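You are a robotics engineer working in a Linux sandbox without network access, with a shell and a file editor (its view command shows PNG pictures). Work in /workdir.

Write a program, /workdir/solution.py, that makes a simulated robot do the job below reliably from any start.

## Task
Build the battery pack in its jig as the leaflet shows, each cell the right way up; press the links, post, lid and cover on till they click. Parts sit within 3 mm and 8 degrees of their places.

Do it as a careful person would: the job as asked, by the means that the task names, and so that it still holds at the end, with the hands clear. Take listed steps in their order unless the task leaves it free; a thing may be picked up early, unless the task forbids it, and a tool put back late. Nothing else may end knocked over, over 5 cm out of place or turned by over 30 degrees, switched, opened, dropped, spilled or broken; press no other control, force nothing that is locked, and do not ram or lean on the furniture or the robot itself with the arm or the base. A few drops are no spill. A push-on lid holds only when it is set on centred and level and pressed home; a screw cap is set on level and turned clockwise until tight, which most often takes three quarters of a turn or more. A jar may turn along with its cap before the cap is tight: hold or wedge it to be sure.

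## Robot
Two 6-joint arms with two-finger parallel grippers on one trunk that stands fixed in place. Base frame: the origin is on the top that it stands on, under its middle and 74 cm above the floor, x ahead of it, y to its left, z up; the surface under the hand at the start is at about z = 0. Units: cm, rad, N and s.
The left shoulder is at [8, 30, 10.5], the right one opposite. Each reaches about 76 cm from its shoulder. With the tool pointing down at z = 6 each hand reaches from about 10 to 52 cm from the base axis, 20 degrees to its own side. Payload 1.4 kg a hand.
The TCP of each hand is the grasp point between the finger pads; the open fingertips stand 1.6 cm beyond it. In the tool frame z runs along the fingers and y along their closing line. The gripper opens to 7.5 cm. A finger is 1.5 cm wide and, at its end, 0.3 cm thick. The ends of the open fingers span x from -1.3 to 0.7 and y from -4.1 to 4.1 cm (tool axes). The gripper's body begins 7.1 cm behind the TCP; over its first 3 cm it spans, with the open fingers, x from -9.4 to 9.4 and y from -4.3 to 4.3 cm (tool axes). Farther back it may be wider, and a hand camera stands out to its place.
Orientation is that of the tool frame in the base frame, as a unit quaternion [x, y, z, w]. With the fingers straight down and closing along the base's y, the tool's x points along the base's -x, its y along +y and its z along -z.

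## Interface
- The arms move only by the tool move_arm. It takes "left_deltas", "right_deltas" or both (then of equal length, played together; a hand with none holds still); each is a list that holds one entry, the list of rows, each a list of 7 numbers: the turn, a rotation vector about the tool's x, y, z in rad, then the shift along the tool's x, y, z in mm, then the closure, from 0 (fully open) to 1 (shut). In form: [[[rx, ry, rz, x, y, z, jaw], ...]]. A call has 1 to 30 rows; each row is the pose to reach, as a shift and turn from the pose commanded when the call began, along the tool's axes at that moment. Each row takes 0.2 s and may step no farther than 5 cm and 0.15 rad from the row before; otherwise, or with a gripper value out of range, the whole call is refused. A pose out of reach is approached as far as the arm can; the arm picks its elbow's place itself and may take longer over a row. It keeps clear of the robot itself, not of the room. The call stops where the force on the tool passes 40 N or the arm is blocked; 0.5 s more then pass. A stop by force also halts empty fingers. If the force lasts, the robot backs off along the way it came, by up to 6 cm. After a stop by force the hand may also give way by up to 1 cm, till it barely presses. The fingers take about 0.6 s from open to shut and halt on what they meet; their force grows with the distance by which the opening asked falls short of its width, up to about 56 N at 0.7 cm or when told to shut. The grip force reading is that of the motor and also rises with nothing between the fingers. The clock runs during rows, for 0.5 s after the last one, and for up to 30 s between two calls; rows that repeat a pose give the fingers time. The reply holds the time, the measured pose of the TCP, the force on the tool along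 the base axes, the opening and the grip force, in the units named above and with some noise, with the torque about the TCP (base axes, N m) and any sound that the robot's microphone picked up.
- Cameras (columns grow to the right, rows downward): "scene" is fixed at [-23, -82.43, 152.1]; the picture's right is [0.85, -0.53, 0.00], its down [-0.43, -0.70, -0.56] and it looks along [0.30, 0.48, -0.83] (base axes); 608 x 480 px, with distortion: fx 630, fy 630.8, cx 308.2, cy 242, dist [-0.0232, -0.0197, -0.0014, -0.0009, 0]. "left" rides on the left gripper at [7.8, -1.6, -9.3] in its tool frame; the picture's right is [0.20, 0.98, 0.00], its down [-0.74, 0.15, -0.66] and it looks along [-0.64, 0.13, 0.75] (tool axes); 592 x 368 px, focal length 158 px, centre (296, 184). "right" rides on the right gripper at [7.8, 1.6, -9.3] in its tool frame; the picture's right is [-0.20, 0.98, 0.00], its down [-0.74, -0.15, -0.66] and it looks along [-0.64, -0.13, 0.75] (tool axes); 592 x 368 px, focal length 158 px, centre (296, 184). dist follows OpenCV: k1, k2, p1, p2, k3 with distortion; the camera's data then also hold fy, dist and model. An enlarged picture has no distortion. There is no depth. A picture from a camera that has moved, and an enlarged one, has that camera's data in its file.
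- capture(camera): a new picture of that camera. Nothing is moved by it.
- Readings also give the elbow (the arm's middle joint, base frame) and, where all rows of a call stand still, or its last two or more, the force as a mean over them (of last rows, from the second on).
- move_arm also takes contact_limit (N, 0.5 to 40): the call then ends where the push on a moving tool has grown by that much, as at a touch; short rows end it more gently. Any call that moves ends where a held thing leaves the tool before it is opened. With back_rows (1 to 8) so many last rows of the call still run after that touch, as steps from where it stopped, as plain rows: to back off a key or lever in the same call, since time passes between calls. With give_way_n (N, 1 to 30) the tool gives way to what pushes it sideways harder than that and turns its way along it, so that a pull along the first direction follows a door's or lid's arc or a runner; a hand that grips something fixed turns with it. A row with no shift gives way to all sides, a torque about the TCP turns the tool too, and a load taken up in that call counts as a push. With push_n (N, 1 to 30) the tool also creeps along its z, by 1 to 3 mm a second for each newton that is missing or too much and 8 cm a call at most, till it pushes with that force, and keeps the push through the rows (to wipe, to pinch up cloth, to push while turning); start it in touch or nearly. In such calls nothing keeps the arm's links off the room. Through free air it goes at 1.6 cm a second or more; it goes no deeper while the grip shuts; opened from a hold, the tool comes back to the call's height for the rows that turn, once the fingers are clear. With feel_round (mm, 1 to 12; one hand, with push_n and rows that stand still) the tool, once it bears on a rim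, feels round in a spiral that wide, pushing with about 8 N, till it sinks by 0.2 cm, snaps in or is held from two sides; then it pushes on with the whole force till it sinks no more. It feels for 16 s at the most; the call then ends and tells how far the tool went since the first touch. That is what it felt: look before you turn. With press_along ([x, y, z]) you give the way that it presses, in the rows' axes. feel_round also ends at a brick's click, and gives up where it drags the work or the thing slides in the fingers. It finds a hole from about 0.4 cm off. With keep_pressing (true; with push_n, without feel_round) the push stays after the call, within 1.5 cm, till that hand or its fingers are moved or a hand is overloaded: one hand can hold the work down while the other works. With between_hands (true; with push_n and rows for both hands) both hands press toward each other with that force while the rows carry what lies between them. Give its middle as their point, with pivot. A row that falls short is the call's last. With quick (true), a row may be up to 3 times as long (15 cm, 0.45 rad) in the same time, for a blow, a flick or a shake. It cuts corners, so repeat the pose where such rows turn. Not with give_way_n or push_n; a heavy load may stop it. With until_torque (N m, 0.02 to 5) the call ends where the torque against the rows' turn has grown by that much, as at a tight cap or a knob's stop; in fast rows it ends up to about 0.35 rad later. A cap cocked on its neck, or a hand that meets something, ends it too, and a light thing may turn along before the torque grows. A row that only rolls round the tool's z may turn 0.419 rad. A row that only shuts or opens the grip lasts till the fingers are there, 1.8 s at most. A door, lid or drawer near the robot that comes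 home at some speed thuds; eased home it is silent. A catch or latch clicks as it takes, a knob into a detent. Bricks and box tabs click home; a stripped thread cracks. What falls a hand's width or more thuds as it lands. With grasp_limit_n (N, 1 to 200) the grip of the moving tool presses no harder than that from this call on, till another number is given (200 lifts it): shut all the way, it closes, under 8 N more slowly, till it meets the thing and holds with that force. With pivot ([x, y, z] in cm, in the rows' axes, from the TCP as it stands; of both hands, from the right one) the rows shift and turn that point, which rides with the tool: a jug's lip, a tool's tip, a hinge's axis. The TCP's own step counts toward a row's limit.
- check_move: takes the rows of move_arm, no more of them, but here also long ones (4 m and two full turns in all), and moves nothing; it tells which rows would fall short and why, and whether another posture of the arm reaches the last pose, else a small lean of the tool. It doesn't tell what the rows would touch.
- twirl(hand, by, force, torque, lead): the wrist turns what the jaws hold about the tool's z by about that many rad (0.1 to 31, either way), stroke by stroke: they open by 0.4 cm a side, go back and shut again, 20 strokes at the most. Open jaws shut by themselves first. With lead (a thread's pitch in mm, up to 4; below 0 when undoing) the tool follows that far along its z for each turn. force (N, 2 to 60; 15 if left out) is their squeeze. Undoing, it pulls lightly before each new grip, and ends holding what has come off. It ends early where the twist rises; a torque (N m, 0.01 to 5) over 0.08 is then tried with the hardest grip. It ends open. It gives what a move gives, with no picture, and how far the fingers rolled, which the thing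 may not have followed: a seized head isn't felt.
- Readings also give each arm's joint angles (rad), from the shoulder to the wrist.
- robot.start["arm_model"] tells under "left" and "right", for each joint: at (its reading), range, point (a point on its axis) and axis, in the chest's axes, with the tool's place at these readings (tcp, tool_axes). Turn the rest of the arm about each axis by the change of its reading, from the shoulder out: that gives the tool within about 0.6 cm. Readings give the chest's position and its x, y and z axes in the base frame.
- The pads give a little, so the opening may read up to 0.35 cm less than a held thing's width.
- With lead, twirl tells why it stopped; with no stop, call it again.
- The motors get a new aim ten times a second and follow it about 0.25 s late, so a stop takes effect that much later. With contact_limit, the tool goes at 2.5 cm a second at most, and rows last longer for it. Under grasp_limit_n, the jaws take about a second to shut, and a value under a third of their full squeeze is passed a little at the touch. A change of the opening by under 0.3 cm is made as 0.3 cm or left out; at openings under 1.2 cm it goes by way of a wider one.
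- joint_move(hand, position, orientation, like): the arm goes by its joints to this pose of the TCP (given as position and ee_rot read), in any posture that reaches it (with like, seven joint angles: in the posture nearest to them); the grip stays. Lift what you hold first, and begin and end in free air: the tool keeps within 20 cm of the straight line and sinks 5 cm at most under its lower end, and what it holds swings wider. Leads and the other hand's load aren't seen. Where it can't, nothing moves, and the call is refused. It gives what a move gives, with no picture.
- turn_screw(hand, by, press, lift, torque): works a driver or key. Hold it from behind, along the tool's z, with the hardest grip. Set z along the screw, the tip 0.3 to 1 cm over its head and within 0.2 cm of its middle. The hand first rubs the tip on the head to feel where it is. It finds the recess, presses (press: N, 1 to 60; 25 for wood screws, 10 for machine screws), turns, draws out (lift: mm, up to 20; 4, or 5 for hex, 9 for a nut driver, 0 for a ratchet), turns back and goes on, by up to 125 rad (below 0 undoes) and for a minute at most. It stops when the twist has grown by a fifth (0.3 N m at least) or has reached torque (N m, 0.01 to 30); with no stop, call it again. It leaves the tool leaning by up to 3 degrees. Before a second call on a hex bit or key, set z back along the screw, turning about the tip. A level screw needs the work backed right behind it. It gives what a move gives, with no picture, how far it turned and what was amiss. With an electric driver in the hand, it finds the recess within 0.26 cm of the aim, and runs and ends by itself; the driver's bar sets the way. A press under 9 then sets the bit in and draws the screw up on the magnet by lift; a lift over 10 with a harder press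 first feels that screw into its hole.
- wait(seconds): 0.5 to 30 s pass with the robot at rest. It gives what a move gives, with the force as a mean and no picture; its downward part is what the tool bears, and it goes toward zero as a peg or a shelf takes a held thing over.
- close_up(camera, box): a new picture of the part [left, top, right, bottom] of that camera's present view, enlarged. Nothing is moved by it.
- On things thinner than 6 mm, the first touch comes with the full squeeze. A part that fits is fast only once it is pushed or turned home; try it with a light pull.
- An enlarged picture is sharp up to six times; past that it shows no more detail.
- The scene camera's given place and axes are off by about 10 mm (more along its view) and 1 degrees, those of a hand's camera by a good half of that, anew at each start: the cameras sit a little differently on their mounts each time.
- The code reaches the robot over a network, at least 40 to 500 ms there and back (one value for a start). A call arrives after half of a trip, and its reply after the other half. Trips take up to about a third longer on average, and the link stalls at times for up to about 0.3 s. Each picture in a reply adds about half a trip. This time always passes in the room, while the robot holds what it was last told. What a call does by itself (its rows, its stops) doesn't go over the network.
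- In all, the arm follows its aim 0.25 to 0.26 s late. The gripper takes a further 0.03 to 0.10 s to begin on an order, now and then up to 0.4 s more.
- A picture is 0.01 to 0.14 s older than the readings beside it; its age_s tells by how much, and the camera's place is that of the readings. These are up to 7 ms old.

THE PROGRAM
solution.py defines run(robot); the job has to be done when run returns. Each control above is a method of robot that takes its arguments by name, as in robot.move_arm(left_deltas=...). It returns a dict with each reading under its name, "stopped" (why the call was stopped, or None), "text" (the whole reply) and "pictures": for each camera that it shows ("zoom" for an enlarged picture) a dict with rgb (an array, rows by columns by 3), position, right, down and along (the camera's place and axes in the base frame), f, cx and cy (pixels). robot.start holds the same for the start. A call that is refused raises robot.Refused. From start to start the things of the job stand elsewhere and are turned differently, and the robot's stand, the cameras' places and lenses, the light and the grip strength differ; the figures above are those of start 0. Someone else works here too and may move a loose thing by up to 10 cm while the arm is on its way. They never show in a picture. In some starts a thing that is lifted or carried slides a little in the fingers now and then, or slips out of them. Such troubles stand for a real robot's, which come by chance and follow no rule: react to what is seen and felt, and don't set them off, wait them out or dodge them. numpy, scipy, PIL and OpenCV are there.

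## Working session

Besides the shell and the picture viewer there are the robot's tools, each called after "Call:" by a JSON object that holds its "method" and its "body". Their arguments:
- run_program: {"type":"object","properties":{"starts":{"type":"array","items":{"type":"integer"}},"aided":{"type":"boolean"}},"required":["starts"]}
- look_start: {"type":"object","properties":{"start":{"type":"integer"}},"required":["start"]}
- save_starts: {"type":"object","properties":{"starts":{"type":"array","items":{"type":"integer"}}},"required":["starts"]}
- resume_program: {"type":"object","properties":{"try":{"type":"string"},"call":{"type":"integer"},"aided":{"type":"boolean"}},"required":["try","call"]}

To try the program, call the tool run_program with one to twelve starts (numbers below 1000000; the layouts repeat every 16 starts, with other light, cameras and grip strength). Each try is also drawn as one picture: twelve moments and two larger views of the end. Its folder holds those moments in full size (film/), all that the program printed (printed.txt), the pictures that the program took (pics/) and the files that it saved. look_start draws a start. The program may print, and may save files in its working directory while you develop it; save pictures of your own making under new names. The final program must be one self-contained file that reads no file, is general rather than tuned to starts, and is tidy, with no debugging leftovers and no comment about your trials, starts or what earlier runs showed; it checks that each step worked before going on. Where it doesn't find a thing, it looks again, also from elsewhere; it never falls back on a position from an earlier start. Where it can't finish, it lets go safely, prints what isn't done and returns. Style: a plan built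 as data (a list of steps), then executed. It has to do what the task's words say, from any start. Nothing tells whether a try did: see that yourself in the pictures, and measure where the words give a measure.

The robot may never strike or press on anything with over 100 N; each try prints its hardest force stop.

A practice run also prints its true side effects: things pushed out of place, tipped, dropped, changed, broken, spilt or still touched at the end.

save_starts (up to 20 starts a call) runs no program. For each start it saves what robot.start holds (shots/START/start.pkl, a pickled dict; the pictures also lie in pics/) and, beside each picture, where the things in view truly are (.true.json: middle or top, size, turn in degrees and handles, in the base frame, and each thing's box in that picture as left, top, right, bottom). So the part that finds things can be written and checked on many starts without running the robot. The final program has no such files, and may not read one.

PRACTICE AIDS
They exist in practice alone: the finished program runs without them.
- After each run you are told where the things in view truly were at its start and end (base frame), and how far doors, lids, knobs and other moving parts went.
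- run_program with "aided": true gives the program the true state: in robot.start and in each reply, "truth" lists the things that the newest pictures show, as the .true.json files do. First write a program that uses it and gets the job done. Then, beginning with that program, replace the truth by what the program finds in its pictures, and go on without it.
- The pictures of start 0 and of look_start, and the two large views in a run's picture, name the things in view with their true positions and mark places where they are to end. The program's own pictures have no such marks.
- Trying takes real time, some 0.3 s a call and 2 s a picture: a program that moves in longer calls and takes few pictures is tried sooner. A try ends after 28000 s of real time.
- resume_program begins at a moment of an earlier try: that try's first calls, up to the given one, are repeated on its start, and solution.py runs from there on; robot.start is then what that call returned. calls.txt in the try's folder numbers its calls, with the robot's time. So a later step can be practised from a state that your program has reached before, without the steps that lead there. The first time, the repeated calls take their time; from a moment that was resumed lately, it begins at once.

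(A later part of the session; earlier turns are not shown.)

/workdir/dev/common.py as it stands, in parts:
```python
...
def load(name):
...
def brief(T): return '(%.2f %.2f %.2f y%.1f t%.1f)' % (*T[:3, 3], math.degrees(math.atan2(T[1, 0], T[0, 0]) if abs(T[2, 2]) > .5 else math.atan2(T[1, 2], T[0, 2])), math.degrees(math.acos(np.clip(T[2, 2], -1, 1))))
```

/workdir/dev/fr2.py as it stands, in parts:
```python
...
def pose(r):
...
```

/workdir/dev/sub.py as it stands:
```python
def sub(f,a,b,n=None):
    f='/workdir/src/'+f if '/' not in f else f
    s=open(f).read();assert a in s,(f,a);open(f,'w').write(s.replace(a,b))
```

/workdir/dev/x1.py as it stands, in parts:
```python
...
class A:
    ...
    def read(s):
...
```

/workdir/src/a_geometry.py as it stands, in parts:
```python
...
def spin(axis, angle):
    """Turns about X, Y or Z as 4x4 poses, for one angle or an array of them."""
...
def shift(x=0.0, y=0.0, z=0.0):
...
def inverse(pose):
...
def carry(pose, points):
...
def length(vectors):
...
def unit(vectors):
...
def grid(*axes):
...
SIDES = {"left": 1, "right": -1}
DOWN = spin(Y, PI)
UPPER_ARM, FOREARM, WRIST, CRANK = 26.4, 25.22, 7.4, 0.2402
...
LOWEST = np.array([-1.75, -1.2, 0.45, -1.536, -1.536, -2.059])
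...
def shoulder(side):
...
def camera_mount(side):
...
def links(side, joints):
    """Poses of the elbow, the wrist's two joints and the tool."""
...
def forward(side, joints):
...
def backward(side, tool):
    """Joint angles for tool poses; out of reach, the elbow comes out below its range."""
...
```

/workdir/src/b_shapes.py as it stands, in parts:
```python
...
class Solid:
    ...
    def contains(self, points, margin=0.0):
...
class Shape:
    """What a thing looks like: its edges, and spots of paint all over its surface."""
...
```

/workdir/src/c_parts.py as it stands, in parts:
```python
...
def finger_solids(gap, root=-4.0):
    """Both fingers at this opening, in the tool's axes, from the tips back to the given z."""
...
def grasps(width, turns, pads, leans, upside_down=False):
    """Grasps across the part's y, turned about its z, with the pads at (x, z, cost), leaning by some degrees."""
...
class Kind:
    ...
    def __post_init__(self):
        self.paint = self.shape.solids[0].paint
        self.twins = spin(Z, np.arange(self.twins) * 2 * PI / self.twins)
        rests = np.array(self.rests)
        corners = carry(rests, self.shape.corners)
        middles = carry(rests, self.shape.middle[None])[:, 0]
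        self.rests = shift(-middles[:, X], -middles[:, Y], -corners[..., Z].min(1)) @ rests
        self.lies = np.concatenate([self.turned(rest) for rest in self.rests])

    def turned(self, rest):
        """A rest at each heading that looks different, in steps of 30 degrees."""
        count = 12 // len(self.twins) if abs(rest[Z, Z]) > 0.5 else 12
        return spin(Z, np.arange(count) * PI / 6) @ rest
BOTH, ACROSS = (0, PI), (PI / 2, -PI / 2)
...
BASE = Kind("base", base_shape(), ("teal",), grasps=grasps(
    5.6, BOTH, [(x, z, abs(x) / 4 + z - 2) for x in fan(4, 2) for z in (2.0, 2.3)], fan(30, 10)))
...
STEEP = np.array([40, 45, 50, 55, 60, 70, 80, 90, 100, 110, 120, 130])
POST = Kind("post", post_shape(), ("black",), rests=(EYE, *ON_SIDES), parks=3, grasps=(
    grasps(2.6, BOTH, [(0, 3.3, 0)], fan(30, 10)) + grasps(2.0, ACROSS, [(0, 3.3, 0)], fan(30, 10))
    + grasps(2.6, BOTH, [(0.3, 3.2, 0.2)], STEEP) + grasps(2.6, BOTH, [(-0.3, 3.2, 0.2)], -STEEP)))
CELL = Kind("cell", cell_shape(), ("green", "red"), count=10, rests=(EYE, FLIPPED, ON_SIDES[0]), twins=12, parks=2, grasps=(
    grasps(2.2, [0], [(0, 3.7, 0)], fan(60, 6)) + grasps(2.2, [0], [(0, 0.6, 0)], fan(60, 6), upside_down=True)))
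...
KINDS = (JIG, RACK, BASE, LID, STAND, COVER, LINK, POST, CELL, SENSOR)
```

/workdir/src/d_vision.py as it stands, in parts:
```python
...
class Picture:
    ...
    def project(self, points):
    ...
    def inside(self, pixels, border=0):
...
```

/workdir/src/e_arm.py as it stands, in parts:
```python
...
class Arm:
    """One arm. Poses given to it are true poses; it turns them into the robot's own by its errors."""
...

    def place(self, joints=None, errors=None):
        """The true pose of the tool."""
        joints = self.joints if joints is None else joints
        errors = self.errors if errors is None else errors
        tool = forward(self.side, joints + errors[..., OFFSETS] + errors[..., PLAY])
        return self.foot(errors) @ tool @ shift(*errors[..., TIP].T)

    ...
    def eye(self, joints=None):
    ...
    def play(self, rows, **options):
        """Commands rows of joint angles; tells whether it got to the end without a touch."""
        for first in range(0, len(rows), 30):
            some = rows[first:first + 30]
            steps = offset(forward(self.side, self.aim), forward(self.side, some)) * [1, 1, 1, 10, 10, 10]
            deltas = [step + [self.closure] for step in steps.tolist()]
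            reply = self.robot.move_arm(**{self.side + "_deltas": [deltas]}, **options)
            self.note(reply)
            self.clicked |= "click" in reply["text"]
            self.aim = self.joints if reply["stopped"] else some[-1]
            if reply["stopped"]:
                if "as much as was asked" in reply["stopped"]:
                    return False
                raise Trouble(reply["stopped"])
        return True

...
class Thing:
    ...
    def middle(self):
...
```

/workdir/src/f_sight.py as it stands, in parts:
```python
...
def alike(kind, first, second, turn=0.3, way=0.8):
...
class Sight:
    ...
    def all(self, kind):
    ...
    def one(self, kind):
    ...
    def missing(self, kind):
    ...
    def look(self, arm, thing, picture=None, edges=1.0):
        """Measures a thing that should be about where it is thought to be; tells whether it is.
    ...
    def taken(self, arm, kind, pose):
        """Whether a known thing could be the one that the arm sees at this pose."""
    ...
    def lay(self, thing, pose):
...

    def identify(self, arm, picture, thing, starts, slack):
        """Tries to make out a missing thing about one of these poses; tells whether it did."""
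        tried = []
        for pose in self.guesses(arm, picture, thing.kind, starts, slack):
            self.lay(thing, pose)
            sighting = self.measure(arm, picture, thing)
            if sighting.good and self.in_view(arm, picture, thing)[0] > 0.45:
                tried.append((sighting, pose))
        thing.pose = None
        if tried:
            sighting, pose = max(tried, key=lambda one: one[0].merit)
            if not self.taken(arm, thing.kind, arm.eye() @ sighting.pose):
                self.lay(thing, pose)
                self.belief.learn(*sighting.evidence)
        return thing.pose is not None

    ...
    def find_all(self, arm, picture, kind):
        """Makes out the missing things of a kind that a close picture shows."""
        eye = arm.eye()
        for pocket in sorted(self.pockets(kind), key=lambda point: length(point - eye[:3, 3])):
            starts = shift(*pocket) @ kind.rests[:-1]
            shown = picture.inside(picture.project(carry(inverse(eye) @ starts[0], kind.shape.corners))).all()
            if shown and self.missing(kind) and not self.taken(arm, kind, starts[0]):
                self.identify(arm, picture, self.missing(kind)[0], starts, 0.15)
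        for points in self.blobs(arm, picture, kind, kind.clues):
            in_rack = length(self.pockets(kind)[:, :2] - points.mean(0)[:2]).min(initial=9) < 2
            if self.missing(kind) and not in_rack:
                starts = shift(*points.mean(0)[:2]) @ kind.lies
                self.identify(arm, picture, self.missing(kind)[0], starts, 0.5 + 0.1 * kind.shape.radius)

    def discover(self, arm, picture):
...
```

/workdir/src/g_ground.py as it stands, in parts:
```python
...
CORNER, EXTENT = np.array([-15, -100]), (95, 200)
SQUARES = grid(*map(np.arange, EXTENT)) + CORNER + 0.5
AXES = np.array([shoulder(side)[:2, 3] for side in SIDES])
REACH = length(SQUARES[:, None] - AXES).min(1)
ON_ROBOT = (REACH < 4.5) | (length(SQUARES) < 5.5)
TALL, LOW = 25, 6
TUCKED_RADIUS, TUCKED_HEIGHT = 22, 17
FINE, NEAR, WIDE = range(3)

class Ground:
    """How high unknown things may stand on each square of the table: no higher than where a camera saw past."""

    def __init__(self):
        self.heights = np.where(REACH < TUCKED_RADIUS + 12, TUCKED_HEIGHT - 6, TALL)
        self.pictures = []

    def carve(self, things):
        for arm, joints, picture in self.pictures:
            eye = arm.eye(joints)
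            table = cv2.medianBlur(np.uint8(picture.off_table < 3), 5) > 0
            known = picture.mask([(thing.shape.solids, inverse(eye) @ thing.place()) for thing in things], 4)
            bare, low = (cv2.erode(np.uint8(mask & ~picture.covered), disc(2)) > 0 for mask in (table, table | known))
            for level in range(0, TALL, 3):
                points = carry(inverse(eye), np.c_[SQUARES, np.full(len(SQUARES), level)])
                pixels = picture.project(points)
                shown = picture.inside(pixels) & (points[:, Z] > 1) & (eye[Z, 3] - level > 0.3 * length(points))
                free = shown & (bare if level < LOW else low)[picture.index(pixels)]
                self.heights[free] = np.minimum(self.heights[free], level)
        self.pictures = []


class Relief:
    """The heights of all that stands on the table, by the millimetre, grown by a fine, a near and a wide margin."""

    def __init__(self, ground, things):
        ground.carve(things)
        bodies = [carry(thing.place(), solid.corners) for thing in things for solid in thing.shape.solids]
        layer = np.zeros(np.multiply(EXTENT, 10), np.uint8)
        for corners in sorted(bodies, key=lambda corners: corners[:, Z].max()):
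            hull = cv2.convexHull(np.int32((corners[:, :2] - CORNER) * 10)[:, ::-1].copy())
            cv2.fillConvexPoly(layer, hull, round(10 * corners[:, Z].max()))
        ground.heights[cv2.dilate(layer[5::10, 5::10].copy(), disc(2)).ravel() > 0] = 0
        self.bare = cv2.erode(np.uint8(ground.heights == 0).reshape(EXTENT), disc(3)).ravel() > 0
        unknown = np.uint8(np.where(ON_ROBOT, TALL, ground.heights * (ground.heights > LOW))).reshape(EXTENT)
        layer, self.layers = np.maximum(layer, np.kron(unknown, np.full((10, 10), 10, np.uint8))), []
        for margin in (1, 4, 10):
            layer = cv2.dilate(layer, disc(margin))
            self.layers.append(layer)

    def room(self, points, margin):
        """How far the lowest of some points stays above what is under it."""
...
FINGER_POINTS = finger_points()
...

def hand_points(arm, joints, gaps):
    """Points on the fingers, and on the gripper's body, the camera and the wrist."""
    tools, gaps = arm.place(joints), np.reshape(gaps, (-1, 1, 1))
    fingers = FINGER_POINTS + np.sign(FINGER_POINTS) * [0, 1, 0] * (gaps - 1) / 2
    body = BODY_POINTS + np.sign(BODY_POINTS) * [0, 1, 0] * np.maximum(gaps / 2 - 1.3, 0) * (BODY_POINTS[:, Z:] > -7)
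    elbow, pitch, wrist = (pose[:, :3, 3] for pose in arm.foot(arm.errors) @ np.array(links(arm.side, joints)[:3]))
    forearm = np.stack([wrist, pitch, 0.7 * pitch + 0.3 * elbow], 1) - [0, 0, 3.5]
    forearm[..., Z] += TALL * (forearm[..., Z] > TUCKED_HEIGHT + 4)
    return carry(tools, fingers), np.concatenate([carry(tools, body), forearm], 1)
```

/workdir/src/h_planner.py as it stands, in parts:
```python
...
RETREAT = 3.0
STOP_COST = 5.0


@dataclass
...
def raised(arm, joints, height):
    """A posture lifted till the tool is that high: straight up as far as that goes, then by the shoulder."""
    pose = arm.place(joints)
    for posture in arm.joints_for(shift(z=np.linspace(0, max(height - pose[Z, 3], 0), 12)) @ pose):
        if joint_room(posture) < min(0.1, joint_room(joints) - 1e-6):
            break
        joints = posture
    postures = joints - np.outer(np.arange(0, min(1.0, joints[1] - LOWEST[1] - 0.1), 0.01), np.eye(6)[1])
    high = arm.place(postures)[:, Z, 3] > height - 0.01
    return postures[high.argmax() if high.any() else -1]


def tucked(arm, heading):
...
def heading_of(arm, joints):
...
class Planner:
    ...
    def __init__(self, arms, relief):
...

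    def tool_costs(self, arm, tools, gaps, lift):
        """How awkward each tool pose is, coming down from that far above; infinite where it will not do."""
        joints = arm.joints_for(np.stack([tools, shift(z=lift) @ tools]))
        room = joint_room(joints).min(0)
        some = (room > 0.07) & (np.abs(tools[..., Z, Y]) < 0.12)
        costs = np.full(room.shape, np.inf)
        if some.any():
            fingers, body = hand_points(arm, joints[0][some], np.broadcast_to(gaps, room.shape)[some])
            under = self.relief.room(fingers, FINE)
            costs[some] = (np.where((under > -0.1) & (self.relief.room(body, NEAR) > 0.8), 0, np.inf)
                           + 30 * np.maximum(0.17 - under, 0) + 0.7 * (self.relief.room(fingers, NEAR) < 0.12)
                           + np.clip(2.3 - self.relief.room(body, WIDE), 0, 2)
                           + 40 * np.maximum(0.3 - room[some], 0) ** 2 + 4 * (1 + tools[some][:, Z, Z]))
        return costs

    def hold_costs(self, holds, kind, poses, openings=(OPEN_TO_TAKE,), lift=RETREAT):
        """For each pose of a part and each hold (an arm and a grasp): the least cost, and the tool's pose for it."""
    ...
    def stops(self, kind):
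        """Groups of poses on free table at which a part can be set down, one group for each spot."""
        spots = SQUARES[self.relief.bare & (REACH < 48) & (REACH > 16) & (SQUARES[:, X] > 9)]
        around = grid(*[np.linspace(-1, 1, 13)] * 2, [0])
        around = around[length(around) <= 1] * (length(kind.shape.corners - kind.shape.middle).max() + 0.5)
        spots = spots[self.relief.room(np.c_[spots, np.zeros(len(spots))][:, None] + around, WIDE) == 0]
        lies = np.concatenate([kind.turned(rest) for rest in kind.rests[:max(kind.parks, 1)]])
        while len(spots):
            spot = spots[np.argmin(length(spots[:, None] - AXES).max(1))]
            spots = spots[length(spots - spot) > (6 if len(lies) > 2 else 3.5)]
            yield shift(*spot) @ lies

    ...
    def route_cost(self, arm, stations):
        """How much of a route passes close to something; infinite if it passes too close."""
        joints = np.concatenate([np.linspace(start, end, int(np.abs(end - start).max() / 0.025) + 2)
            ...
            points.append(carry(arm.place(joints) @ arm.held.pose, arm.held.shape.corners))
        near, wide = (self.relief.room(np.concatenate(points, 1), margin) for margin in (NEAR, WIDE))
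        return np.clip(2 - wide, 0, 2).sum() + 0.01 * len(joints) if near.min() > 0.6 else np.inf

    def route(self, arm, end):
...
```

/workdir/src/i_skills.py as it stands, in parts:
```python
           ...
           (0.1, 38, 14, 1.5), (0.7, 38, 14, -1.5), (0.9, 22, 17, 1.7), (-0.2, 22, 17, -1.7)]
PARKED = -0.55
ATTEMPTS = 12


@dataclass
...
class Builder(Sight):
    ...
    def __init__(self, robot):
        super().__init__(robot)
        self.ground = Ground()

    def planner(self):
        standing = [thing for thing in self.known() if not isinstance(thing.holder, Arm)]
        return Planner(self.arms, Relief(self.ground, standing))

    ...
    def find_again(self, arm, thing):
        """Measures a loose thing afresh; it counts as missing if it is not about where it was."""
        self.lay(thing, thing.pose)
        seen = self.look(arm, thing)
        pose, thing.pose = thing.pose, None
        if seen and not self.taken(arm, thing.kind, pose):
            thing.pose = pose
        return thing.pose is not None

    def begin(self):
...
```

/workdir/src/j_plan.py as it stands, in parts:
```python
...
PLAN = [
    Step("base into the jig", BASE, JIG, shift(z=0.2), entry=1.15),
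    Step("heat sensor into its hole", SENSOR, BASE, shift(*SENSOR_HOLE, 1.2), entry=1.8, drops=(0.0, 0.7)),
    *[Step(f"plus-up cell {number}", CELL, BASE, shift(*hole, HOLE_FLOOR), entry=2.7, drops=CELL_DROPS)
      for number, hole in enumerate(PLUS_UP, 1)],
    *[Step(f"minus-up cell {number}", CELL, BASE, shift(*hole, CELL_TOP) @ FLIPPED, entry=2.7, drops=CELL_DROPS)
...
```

Call:
{"method": "run_program", "body": {"starts": [47], "aided": true}}

```text
start 47: the program ran to its end; ended at 99 s after 410 calls; force stops 0; side effects: none; picture: runs/024_start47/film.png
truly, at the start (base frame, cm): pack base middle [38.7, 3.4, 2.7], turned -55.0 degrees; green cell middle [25.1, 29.9, 2.5], turned -81.0 degrees; green cell middle [26.4, 21.6, 2.5], turned -81.0 degrees; green cell middle [25.8, 25.7, 2.5], turned -81.0 degrees; green cell middle [27.1, 17.4, 2.5], turned -81.0 degrees; green cell middle [21.0, 4.8, 2.2], turned 64.0 degrees; green cell middle [30.5, 30.7, 2.5], turned -81.0 degrees; green cell middle [42.7, 23.8, 2.2], turned -112.0 degrees; green cell middle [31.1, 26.6, 2.5], turned -81.0 degrees; green cell middle [38.6, 18.2, 2.2], turned 156.0 degrees; green cell middle [33.1, 14.1, 2.5], turned -81.0 degrees; heat sensor middle [45.2, -15.9, 2.4], turned -81.0 degrees; cell link middle [17.7, -14.7, 0.5], turned 86.0 degrees; cell link middle [29.7, -40.6, 0.5], turned 41.0 degrees; cell link middle [37.3, -37.1, 0.5], turned 25.0 degrees; cell link middle [19.3, -8.2, 0.5], turned 172.0 degrees
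truly, at the end (base frame, cm): pack base middle [38.7, 3.4, 2.7], turned -55.0 degrees; green cell middle [25.1, 29.9, 2.5], turned -81.0 degrees; green cell middle [26.4, 21.6, 2.5], turned -81.0 degrees; green cell middle [25.8, 25.7, 2.5], turned -81.0 degrees; green cell middle [27.1, 17.4, 2.5], turned -81.0 degrees; green cell middle [21.0, 4.8, 2.2], turned 64.0 degrees; green cell middle [30.5, 30.7, 2.5], turned -81.0 degrees; green cell middle [42.7, 23.8, 2.2], turned -112.0 degrees; green cell middle [31.1, 26.6, 2.5], turned -81.0 degrees; green cell middle [38.6, 18.2, 2.2], turned 156.0 degrees; green cell middle [33.1, 14.1, 2.5], turned -81.0 degrees; heat sensor middle [45.2, -15.9, 2.4], turned -81.0 degrees; cell link middle [17.7, -14.7, 0.5], turned 86.0 degrees; cell link middle [29.7, -40.6, 0.5], turned 41.0 degrees; cell link middle [37.3, -37.1, 0.5], turned 25.0 degrees; cell link middle [19.3, -8.2, 0.5], turned 172.0 degrees
```

```bash
cd /workdir; cat runs/024_start47/out.txt | cut -c1-250; cat > /tmp/q.py <<'EOF'
exec(open('/workdir/dev/common.py').read())
out=pickle.load(open('runs/024_start47/probe.pkl','rb'))
for o in sorted(out,key=lambda o:o[3])[:12]: print('z%.1f yaw%.0f lean%.0f r%.2f %s'%(o[0],math.degrees(o[1]),math.degrees(o[2]),o[3],'joint' if o[4] else ''),end=' | ')
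class R: start=pickle.load(open('/workdir/shots/0/start.pkl','rb'))
a=Arm(R,'left');ser=[[],[],[]]
for z,yaw,lean,r,j in out:
    if j: continue
    T=shift(6+r-.125,30,z)@spin(Z,yaw)@spin(Y,-lean)@DOWN;f,b=hand_points(a,backward('left',T)[None],3.7);P=np.r_[f[0],b[0,:-3]]
    rad=length(P[:,:2]-[6,30]);d=np.minimum(np.hypot(rad,np.maximum(P[:,2]-5,0))-3.5,np.hypot(np.maximum(rad-2.3,0),P[:,2]-10.5)-3.3);k=d.argmin()
    ser[0 if k<len(f[0]) else 1 if k<len(P)-18 else 2].append((d[k],rad[k],P[k,2],*carry(inverse(T),P[k][None])[0],math.degrees(yaw),math.degrees(lean)))
for n,s in zip(('finger','body','cam'),ser):
    print('\n',n,len(s));s=np.array(sorted(s))
    if len(s): print(np.round(s[np.unique(np.linspace(0,len(s)-1,9).astype(int))],1))
EOF
python3 /tmp/q.py
```

```text
  P l t1.9 n6 [27.96 29.86 17.05] off [-0.4 -1.4  0.5] w F [ 2. -0.  1.] g7.50 
  P l t3.0 n1 [27.84 29.89 17.13] off [ 1.63 -2.04 -0.39] c F [ 0. -0.  0.] g3.70 
every row is in reach
left hand would fall short: row  (row : the arm would meet the robot's body; short by  cm and  rad; no clear posture reaches the last pose from here; it does with the tool turned by [, , ] rad about the base axes)
left hand would fall short: row  (row : the arm would meet the robot's body; short by  cm and  rad; no clear posture reaches the last pose from here)
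left hand would fall short: row  (row : the arm would meet the robot's body; short by  cm and  rad; another posture of the arm reaches the last pose)
z1.9 yaw66 lean-32 r7.00  | z1.9 yaw38 lean-13 r7.25  | z7.5 yaw9 lean-22 r8.25  | z4.5 yaw10 lean-31 r8.25  | z4.5 yaw69 lean-32 r8.75  | z7.5 yaw43 lean-10 r8.75  | z4.5 yaw44 lean-8 r8.75  | z7.5 yaw66 lean-24 r9.00  | z4.5 yaw-68 lean-27 r9.00  | z4.5 yaw75 lean-33 r9.00  | z7.5 yaw80 lean-36 r9.00  | z7.5 yaw-72 lean-18 r9.25  | 
 finger 14
[[  0.5   6.1  10.3   0.8   3.2  -2.9  79.5 -36.3]
 [  0.6   6.2  10.5   0.8  -3.2  -2.9 -71.5 -17.5]
 [  0.7   6.3  10.4   0.8   3.2  -2.9  66.1 -23.8]
 [  0.8   6.1  12.1   0.8  -3.9  -4.6 -65.3  -0.2]
 [  1.    6.6  10.4   0.8   3.2  -2.9  43.5 -10. ]
 [  3.1   6.6   3.5   0.6   1.8   1.6  10.  -31.3]
 [  3.2   8.6   8.8   0.7  -2.6  -1.1 -28.4 -15.5]
 [  3.3   8.7   8.8   0.7  -2.6  -1.1 -27.3 -18.3]
 [  4.7   8.2   3.4   0.6  -2.1   1.6 -13.1 -30.4]]

 body 38
[[  -0.1    5.5   10.2    0.9    4.8   -6.3  103.2  -34.9]
 [   0.3    5.8    9.7    0.9    4.8   -6.3   92.8  -43.8]
 [   0.4    6.    10.8    0.9    4.9   -6.3   80.8   -3.5]
 [   0.5    6.1   10.4    0.9   -4.9   -6.3  -55.    13.8]
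 [   0.6    6.1    9.7   -0.8    4.8   -6.3  113.7  -28. ]
 [   0.7    6.3   10.2   -2.5   -4.8   -6.3 -110.8  -10.4]
 [   0.7    6.3   10.9    0.9    4.8   -6.3   44.4   -8.5]
 [   0.9    6.5   10.3    0.9    4.9   -6.3   81.4   15.3]
 [   1.3    6.9   10.2    0.9    4.3   -9.    74.9   17. ]]

 cam 18
[[ -3.    2.6  10.4   9.7   2.9  -9.6  22.2  19.2]
 [ -1.4   2.1  12.4   7.3   2.9  -9.6  30.3  11.7]
 [ -0.2   5.4  11.1   9.7  -2.9  -9.6 -15.8  15.7]
 [  0.4   5.6  12.2   4.    2.9  -9.6  65.8 -31.6]
 [  0.6   5.5  12.7   9.7   0.   -9.6   2.5   7.7]
 [  0.8   6.1  12.1   9.7  -2.9  -9.6 -17.7  -3.7]
 [  1.3   5.6  13.7   9.7  -0.   -9.6  -4.1  17.6]
 [  2.    5.5  14.8   9.7   2.9  -9.6   9.4 -25.6]
 [  2.9   4.9  16.1   9.7  -2.9  -9.6 -30.9 -13.6]]
```

```bash
cd /workdir && cat > /tmp/q.py <<'EOF'
exec(open('/workdir/dev/common.py').read())
from scipy.optimize import minimize
out=[o for o in pickle.load(open('runs/024_start47/probe.pkl','rb')) if not o[4]]
class R: start=pickle.load(open('/workdir/shots/0/start.pkl','rb'))
a=Arm(R,'left')
T=np.array([shift(6+r-.125,30,z)@spin(Z,yaw)@spin(Y,-lean)@DOWN for z,yaw,lean,r,j in out]);q=backward('left',T)
F=hand_points(a,q,np.full(len(q),3.7))[0];el=links('left',q)[0][:,:3,3];hub=(shoulder('left')@spin(Z,q[:,0])@shift(2))[:,:3,3];ax=(spin(Z,q[:,0]))[:,:3,1]
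def seg(P,A,B):
    D=(B-A)[:,None];t=np.clip(((P-A[:,None])*D).sum(-1)/(D*D).sum(-1),0,1);return length(P-A[:,None]-t[...,None]*D)
def clear(p,parts=False):
    a_,b_,c0,c1,by,bx,rh,hl,ru=p
    cam=carry(camera_mount('left'),grid(np.linspace(-a_,a_,3),np.linspace(-b_,b_,3),[c0,c1]))
    body=grid(np.linspace(-9.4,bx,7),np.linspace(-by,by,5),[-7.1,-9,-12])
    P=np.concatenate([F,carry(T,body),carry(T,cam)],1)
    d=np.minimum(seg(P,hub-hl*ax,hub+hl*ax)-rh,seg(P,hub,el)-ru)
    d=np.minimum(d,np.hypot(length(P[...,:2]-[6,30]),np.maximum(P[...,2]-5,0))-3.8)
    return (d.min(1),np.searchsorted([F.shape[1],F.shape[1]+len(body)],d.argmin(1),'right')) if parts else d.min(1)
p0=np.array([2.1,2.1,-2.3,0,4.3,.9,4,1.5,3.5])
f=lambda p:np.log1p((clear(p)/.2)**2).sum()+(((p-p0)/1.)**2).sum()
best=min((minimize(f,p0+np.random.randn(9)*.5,method='Powell',options=dict(maxfev=2500)) for _ in range(4)),key=lambda r:r.fun)
print(best.x,best.fun);d,k=clear(best.x,True)
for i in range(3): print(i,np.round(np.sort(d[k==i]),1))
EOF
python3 /tmp/q.py
```

```text
[ 1.479  2.021 -0.088  0.576  4.765 -0.25   4.475 -0.     2.389] 45.942705262285045
0 [-0.4 -0.3 -0.3 -0.1 -0.1 -0.1 -0.1 -0.1 -0.1 -0.  -0.  -0.  -0.  -0.   0.   0.   0.   0.1  0.1  0.1  0.1  0.1  0.1  0.1  0.2  0.2]
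1 [-0.5 -0.3 -0.2 -0.2 -0.1 -0.1 -0.1 -0.1 -0.  -0.  -0.  -0.   0.   0.1  0.1  0.1  0.1  0.1  0.1  0.2  0.2  0.3]
2 [-0.5 -0.4 -0.3 -0.2 -0.1 -0.1 -0.1 -0.1 -0.  -0.  -0.  -0.   0.   0.1  0.2  0.2  0.2  0.2  0.3  0.5  0.7  1.2]
```

```bash
cd /workdir && cat > /tmp/p.py <<'EOF'
exec(open('/workdir/dev/sub.py').read())
sub('g_ground.py','''AXES = np.array([shoulder(side)[:2, 3] for side in SIDES])
REACH = length(SQUARES[:, None] - AXES).min(1)
ON_ROBOT = (REACH < 4.5) | (length(SQUARES) < 5.5)
''','')
sub('g_ground.py','''class Ground:
''','''def distances(arms, spots):
    """How far spots on the table are from each arm's axis."""
    return length(spots[:, None] - np.array([arm.axis() for arm in arms]))


class Ground:
''')
sub('g_ground.py','''    def __init__(self):
        self.heights = np.where(REACH < TUCKED_RADIUS + 12, TUCKED_HEIGHT - 6, TALL)
''','''    def __init__(self, arms):
        self.heights = np.where(distances(arms, SQUARES).min(1) < TUCKED_RADIUS + 12, TUCKED_HEIGHT - 6, TALL)
''')
sub('g_ground.py','def __init__(self, ground, things):','def __init__(self, ground, arms, things):')
sub('g_ground.py','''        unknown = np.uint8(np.where(ON_ROBOT, TALL, ground.heights * (ground.heights > LOW))).reshape(EXTENT)
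''','''        unknown = ground.heights * (ground.heights > LOW) * (distances(arms, SQUARES).min(1) > 10)
        mast = length(SQUARES - np.mean([arm.axis() for arm in arms], 0) + [6, 0]) < 5.5
        unknown = np.uint8(np.where(mast, TALL, unknown)).reshape(EXTENT)
''')
sub('g_ground.py','''    return carry(tools, fingers), np.concatenate([carry(tools, body), forearm], 1)
''','''    return carry(tools, fingers), np.concatenate([carry(tools, body), forearm], 1)


def column_room(side, joints, points):
    """How far groups of points, in the robot's own axes, stay from an arm's foot, shoulder and upper arm."""
    hub = (shoulder(side) @ spin(Z, joints[..., 0]) @ shift(2))[..., None, :3, 3]
    upper = unit(links(side, joints)[0][..., None, :3, 3] - hub)
    along = np.clip(((points - hub) * upper).sum(-1, keepdims=True), 0, UPPER_ARM)
    foot = np.hypot(length(points[..., :2] - shoulder(side)[:2, 3]), np.maximum(points[..., Z] - 5, 0))
    return np.min([foot - 3.8, length(points - hub) - 4.5, length(points - hub - along * upper) - 2.4], (0, -1))


def own_room(arm, joints, gaps):
    """How far the hand stays from where the robot would stop it short of its own arm."""
    solid = np.r_[grid(np.linspace(-9.4, -0.2, 5), np.linspace(-4.8, 4.8, 5), [-7.1, -9, -12]),
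                  carry(camera_mount(arm.side), grid([-1.6, 0, 1.6], [-2, 0, 2], [-0.2, 0.6]))]
    tools = forward(arm.side, joints)
    return column_room(arm.side, joints, np.concatenate([carry(tools, spread_fingers(gaps)), carry(tools, solid)], 1))
''')
sub('g_ground.py','''def hand_points(arm, joints, gaps):
''','''def spread_fingers(gaps):
    return FINGER_POINTS + np.sign(FINGER_POINTS) * [0, 1, 0] * (np.reshape(gaps, (-1, 1, 1)) - 1) / 2


def hand_points(arm, joints, gaps):
''')
sub('g_ground.py','''    fingers = FINGER_POINTS + np.sign(FINGER_POINTS) * [0, 1, 0] * (gaps - 1) / 2
''','')
sub('g_ground.py','return carry(tools, fingers), np','return carry(tools, spread_fingers(gaps)), np')
sub('e_arm.py','''    def place(self, joints=None, errors=None):
''','''    def axis(self):
        return (self.foot(self.errors) @ shoulder(self.side))[:2, 3]

    def place(self, joints=None, errors=None):
''')
sub('h_planner.py','''    """A posture lifted till the tool is that high: straight up as far as that goes, then by the shoulder."""
''','''    """A posture lifted till the tool is that high: straight up as far as that goes, then by the shoulder
    or, from close to the arm's axis, toward the tucked posture."""
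''')
sub('h_planner.py','''    postures = joints - np.outer(np.arange(0, min(1.0, joints[1] - LOWEST[1] - 0.1), 0.01), np.eye(6)[1])
''','''    if length(pose[:2, 3] - arm.axis()) > TUCKED_RADIUS:
        postures = joints - np.outer(np.arange(0, min(1.0, joints[1] - LOWEST[1] - 0.1), 0.01), np.eye(6)[1])
    else:
        postures = np.linspace(joints, np.r_[tucked(arm, heading_of(arm, joints))[:5], joints[5]], 40)
''')
sub('h_planner.py','''    def tool_costs(self, arm, tools, gaps, lift):
''','''    def robot_room(self, arm, joints, gaps, points):
        """How far the hand stays from its own arm and from the other, which is parked."""
        other = self.arms[arm is self.arms[0]]
        across = column_room(other.side, tucked(other, PARKED), carry(inverse(other.foot(other.errors)), points))
        return np.minimum(own_room(arm, joints, gaps), across - 0.8)

    def tool_costs(self, arm, tools, gaps, lift):
''')
sub('h_planner.py','''            fingers, body = hand_points(arm, joints[0][some], np.broadcast_to(gaps, room.shape)[some])
            under = self.relief.room(fingers, FINE)
            costs[some] = (np.where((under > -0.1) & (self.relief.room(body, NEAR) > 0.8), 0, np.inf)
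                           + 30 * np.maximum(0.17 - under, 0) + 0.7 * (self.relief.room(fingers, NEAR) < 0.12)
''','''            joints, gaps = joints[:, some], np.broadcast_to(gaps, room.shape)[some]
            fingers, body = hand_points(arm, joints[0], gaps)
            under, aside = self.relief.room(fingers, FINE), np.full(len(gaps), np.inf)
            close = distances(self.arms, tools[some][:, :2, 3]).min(1) < 20
            for each in joints[:, close] if close.any() else ():
                points = np.concatenate([fingers[close], body[close]], 1)
                aside[close] = np.minimum(aside[close], self.robot_room(arm, each, gaps[close], points))
            costs[some] = (np.where((under > -0.1) & (aside > 0) & (self.relief.room(body, NEAR) > 0.8), 0, np.inf)
                           + 30 * np.maximum(0.17 - under, 0) + 3 * np.maximum(1.5 - aside, 0) ** 2
                           + 0.7 * (self.relief.room(fingers, NEAR) < 0.12)
''')
sub('h_planner.py','''        spots = SQUARES[self.relief.bare & (REACH < 48) & (REACH > 16) & (SQUARES[:, X] > 9)]
''','''        reach = distances(self.arms, SQUARES).min(1)
        spots = SQUARES[self.relief.bare & (reach < 48) & (reach > 16) & (SQUARES[:, X] > 9)]
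''')
sub('h_planner.py','length(spots[:, None] - AXES).max(1)','distances(self.arms, spots).max(1)')
sub('h_planner.py','''        near, wide = (self.relief.room(np.concatenate(points, 1), margin) for margin in (NEAR, WIDE))
        return np.clip(2 - wide, 0, 2).sum() + 0.01 * len(joints) if near.min() > 0.6 else np.inf
''','''        points = np.concatenate(points, 1)
        near, wide = (self.relief.room(points, margin) for margin in (NEAR, WIDE))
        aside = self.robot_room(arm, joints, arm.gap, points)
        if near.min() < 0.6 or aside.min() < -0.1:
            return np.inf
        return np.clip(2 - np.minimum(wide, aside), 0, 2).sum() + 0.01 * len(joints)
''')
sub('h_planner.py','''FARTHER''','''FARTHER''') if 0 else None
sub('i_skills.py','PARKED = -0.55\n','')
sub('h_planner.py','STOP_COST = 5.0\n','STOP_COST = 5.0\nPARKED = -0.55\n')
sub('i_skills.py','Ground()','Ground(self.arms)')
sub('i_skills.py','Relief(self.ground, standing)','Relief(self.ground, self.arms, standing)')
sub('e_arm.py','''"click" in reply["text"]''','''any(sound in reply["text"].partition("heard:")[2] for sound in ("click", "snap"))''')
EOF
python3 /tmp/p.py && dev/mk.sh dev/hooks.py; python3 dev/plan1.py runs/019_start32 runs/019_start34
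```

```text
import 0.6s
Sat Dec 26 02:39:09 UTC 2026
start32 26s baseintot:L0>(40,40)0 L0>0 | heatsenso:R12>12 | L6>6 | L12>12 | L6>6d1.4 | L18>18d1.4 | L24>24d1.8 | L6>6d1.4 | L6>6d1.4 | L12>12d1.4 | L24>24d1.8 | L12>12d1.8 | L5>5 | R10>10 | R5>5 | L20>20 | terminalp: !!!no arm can bring the post to its place | lid:R20>20 | contactco:R20>20
start34 29s baseintot:R10>10 | heatsenso:R6>6 | R12>12 | L12>12 | L12>12d1.4 | L18>18d1.4 | R30>30d1.8 | L6>6d1.4 | L12>12d1.8 | L18>18d1.4 | R18>18d1.4 | L24>24d1.8 | R5>5 | R5>5 | R10>10 | R25>25 | terminalp:R0>(19,-20)0 R30>60 | lid:R20>20 | contactco:L10>10
```

```bash
cd /workdir && grep -n 'post' runs/019_start32/out.txt runs/020_start32/out.txt | cut -c1-150 | head -12; cat > /tmp/q.py <<'EOF'
exec(open('/workdir/dev/common.py').read())
w=load('runs/019_start32/state.pkl');post=w.one(POST);print(brief(post.place()))
for st in PLAN[:16]:
    t=[t for t in w.all(st.kind) if t.loose][0];t.holder=w.one(st.onto);t.pose=st.seat
pl=w.planner();holds=[(a,g) for a in w.arms for g in POST.grasps];st=PLAN[16]
print(pl.hold_costs(holds,POST,post.place()[None])[0].round(1))
G=w.one(BASE).place()@st.seat
print(pl.hold_costs(holds,POST,G[None],(0,.6),3)[0].round(1))
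print(len(list(pl.stops(POST))))
EOF
python3 /tmp/q.py
```

```text
runs/019_start32/out.txt:30:  M 25 r post e0.63 p0.91 OK (14.27 -18.16 0.84 y-114.6 t90.3) step [-0.55 -0.29  0.17 -1.6  -0.19  0.1 ]
runs/019_start32/out.txt:31:  M 26 r post e0.56 p0.67 -- (11.90 -23.22 0.96 y65.2 t90.0) step [-11.68   0.01  -0.06   0.41  -4.13   2.39]
runs/019_start32/out.txt:32:  M 27 r post e0.22 p0.60 -- (12.32 -20.87 -0.00 y-24.7 t0.0) step [-0.   -0.03 -2.07 -6.04  3.03 -0.05]
runs/020_start32/out.txt:29:  M 24 r post e0.61 p0.91 -- (14.20 -17.86 0.94 y-114.8 t90.1) step [-0.87 -0.05  0.11 -0.55  0.26 -1.05]
runs/020_start32/out.txt:30:  M 25 r post e0.57 p0.68 -- (11.87 -22.91 0.96 y65.5 t90.0) step [-6.08  0.   -0.07  0.44 -1.44  1.66]
runs/020_start32/out.txt:31:  M 26 r post e0.56 p0.77 -- (11.87 -22.91 0.96 y65.5 t90.0) step [12.57 -0.01 -0.06 -0.42  3.    2.69]
runs/020_start32/out.txt:36:VIEW missing rack post cell cell cell cell cell cell cell cpu 11.5/13
runs/020_start32/out.txt:47:  M 40 r post e0.69 p0.95 OK (14.19 -17.79 0.95 y-116.3 t90.1) step [-1.69 -0.08 -0.01 -0.54 -0.86 -0.9 ]
runs/020_start32/out.txt:48:  M 41 r post e0.13 p0.68 -- (14.74 -20.56 1.00 y137.5 t90.0) step [ 0.2  -0.01  0.    0.04 -3.83 -1.12]
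runs/020_start32/out.txt:49:  M 42 r post e0.71 p0.98 OK (13.53 -19.90 -0.01 y-25.2 t0.4) step [ 0.37  0.08  0.87  1.02 -0.67 -0.08]
(14.19 -18.11 0.99 y-114.8 t90.1)
[[inf inf inf inf inf inf inf inf inf inf inf inf inf inf inf inf inf inf inf inf inf inf inf inf inf inf inf inf inf inf inf inf inf inf inf inf inf inf inf inf inf inf inf inf inf inf inf inf inf
  inf inf inf inf inf inf inf inf inf inf inf inf inf inf inf inf inf inf inf inf inf inf inf inf inf inf inf inf inf inf inf inf inf inf inf inf inf inf inf inf inf inf inf inf inf inf inf inf inf
  inf inf inf inf inf inf inf inf inf inf inf inf inf inf inf inf inf inf inf inf inf inf inf inf inf inf inf inf inf inf inf inf inf inf inf inf inf inf inf inf inf inf inf inf inf inf inf inf inf
  inf inf inf inf inf]]
[[0.5 0.2 0.1 0.8 inf inf inf inf inf inf inf inf inf inf 0.5 0.2 0.1 0.7 inf inf inf inf inf inf inf inf 1.3 0.8 inf inf inf inf inf inf inf inf inf inf inf inf inf inf inf inf inf inf inf inf inf
  inf inf inf 0.9 1.2 1.4 1.7 2.  4.  inf inf inf inf inf inf inf inf inf inf inf inf inf inf inf inf inf inf inf inf inf inf inf inf inf 0.5 0.2 1.2 inf inf inf inf 0.5 0.2 1.6 inf inf inf inf inf
  inf inf inf inf inf inf inf inf inf inf inf inf inf inf inf inf inf inf inf inf inf inf inf inf inf inf inf inf inf inf inf inf inf inf inf inf inf inf inf inf inf inf 0.9 1.2 1.4 1.7 2.1 4.6 inf
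  inf inf inf inf inf]]
87
```

```bash
cd /workdir && cat > /tmp/p.py <<'EOF'
exec(open('/workdir/dev/sub.py').read())
sub('c_parts.py','''        self.lies = np.concatenate([self.turned(rest) for rest in self.rests])
''','''        self.lies = np.concatenate([self.turned(rest) for rest in self.rests])
        fingers = {width: Shape(*finger_solids(width + 0.4)).spots for width in {grasp.width for grasp in self.grasps}}
        self.grasps = [grasp for grasp in self.grasps if not any(
            solid.contains(carry(grasp.pose, fingers[grasp.width]), 0.15).any() for solid in self.shape.solids)]
''')
sub('c_parts.py','''    + grasps(2.6, BOTH, [(0.3, 3.2, 0.2)], STEEP) + grasps(2.6, BOTH, [(-0.3, 3.2, 0.2)], -STEEP)))
''','''    + [grasp for side in (1, -1) for grasp in grasps(2.6, BOTH, [(0.25 * side, 3.4, 0.2)], side * STEEP)
       + grasps(4.4, BOTH, [(0.25 * side, 0.5, 1.0)], side * STEEP[4:])]))
''')
sub('f_sight.py','''    def identify(self, arm, picture, thing, starts, slack):
        """Tries to make out a missing thing about one of these poses; tells whether it did."""
        tried = []
        for pose in self.guesses(arm, picture, thing.kind, starts, slack):
''','''    def identify(self, arm, picture, thing, spot, *hunches):
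        """Tries to make out a missing thing about a spot on the table; tells whether it did."""
        kind, tried = thing.kind, []
        pockets = [pocket for pocket in self.pockets(kind) if length(pocket[:2] - spot[:2]) < 1.5]
        if pockets:
            starts, slack = shift(*pockets[0]) @ kind.rests[:-1], 0.15
        else:
            starts, slack = shift(*spot[:2]) @ kind.lies, 0.5 + 0.1 * kind.shape.radius
        guesses = self.guesses(arm, picture, kind, starts, slack)
        for pose in [*hunches, *(pose for pose in guesses if not any(alike(kind, pose, hunch) for hunch in hunches))]:
''')
sub('f_sight.py','''            starts = shift(*pocket) @ kind.rests[:-1]
            shown = picture.inside(picture.project(carry(inverse(eye) @ starts[0], kind.shape.corners))).all()
            if shown and self.missing(kind) and not self.taken(arm, kind, starts[0]):
                self.identify(arm, picture, self.missing(kind)[0], starts, 0.15)
''','''            shown = picture.inside(picture.project(carry(inverse(eye), pocket + kind.shape.corners))).all()
            if shown and self.missing(kind) and not self.taken(arm, kind, shift(*pocket)):
                self.identify(arm, picture, self.missing(kind)[0], pocket)
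''')
sub('f_sight.py','''                starts = shift(*points.mean(0)[:2]) @ kind.lies
                self.identify(arm, picture, self.missing(kind)[0], starts, 0.5 + 0.1 * kind.shape.radius)
''','''                self.identify(arm, picture, self.missing(kind)[0], points.mean(0))
''')
sub('i_skills.py','''        self.lay(thing, thing.pose)
        seen = self.look(arm, thing)
        pose, thing.pose = thing.pose, None
        if seen and not self.taken(arm, thing.kind, pose):
            thing.pose = pose
        return thing.pose is not None
''','''        pose, spot, thing.pose = thing.pose, thing.middle(), None
        picture = self.picture(arm, (carry(pose, thing.shape.corners)[:, None] + MARGIN).reshape(-1, 3))
        return self.identify(arm, picture, thing, spot, pose)
''')
sub('i_skills.py','ATTEMPTS = 12\n','ATTEMPTS = 12\nMARGIN = grid([-1, 1], [-1, 1], [0])\n')
EOF
python3 /tmp/p.py && dev/mk.sh dev/hooks.py; python3 - <<'EOF'
exec(open('/workdir/dev/common.py').read())
print([(k.name,len(k.grasps)) for k in KINDS])
EOF
python3 dev/plan1.py runs/019_start32
```

```text
import 1.1s
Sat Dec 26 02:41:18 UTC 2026
[('jig', 0), ('rack', 0), ('base', 140), ('lid', 70), ('sensor stand', 0), ('cover', 18), ('link', 52), ('post', 102), ('cell', 42), ('sensor', 11)]
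start32 46s baseintot:L0>(40,40)0 L0>0 | heatsenso:R12>12 | L6>6 | L12>12 | L6>6d1.4 | L18>18d1.4 | L24>24d1.8 | L6>6d1.4 | L6>6d1.4 | L12>12d1.4 | L24>24d1.8 | L12>12d1.8 | L5>5 | R10>10 | R5>5 | L20>20 | terminalp:R20>(17,-17)20 R30>60 | lid:R20>20 | contactco:R20>20
```

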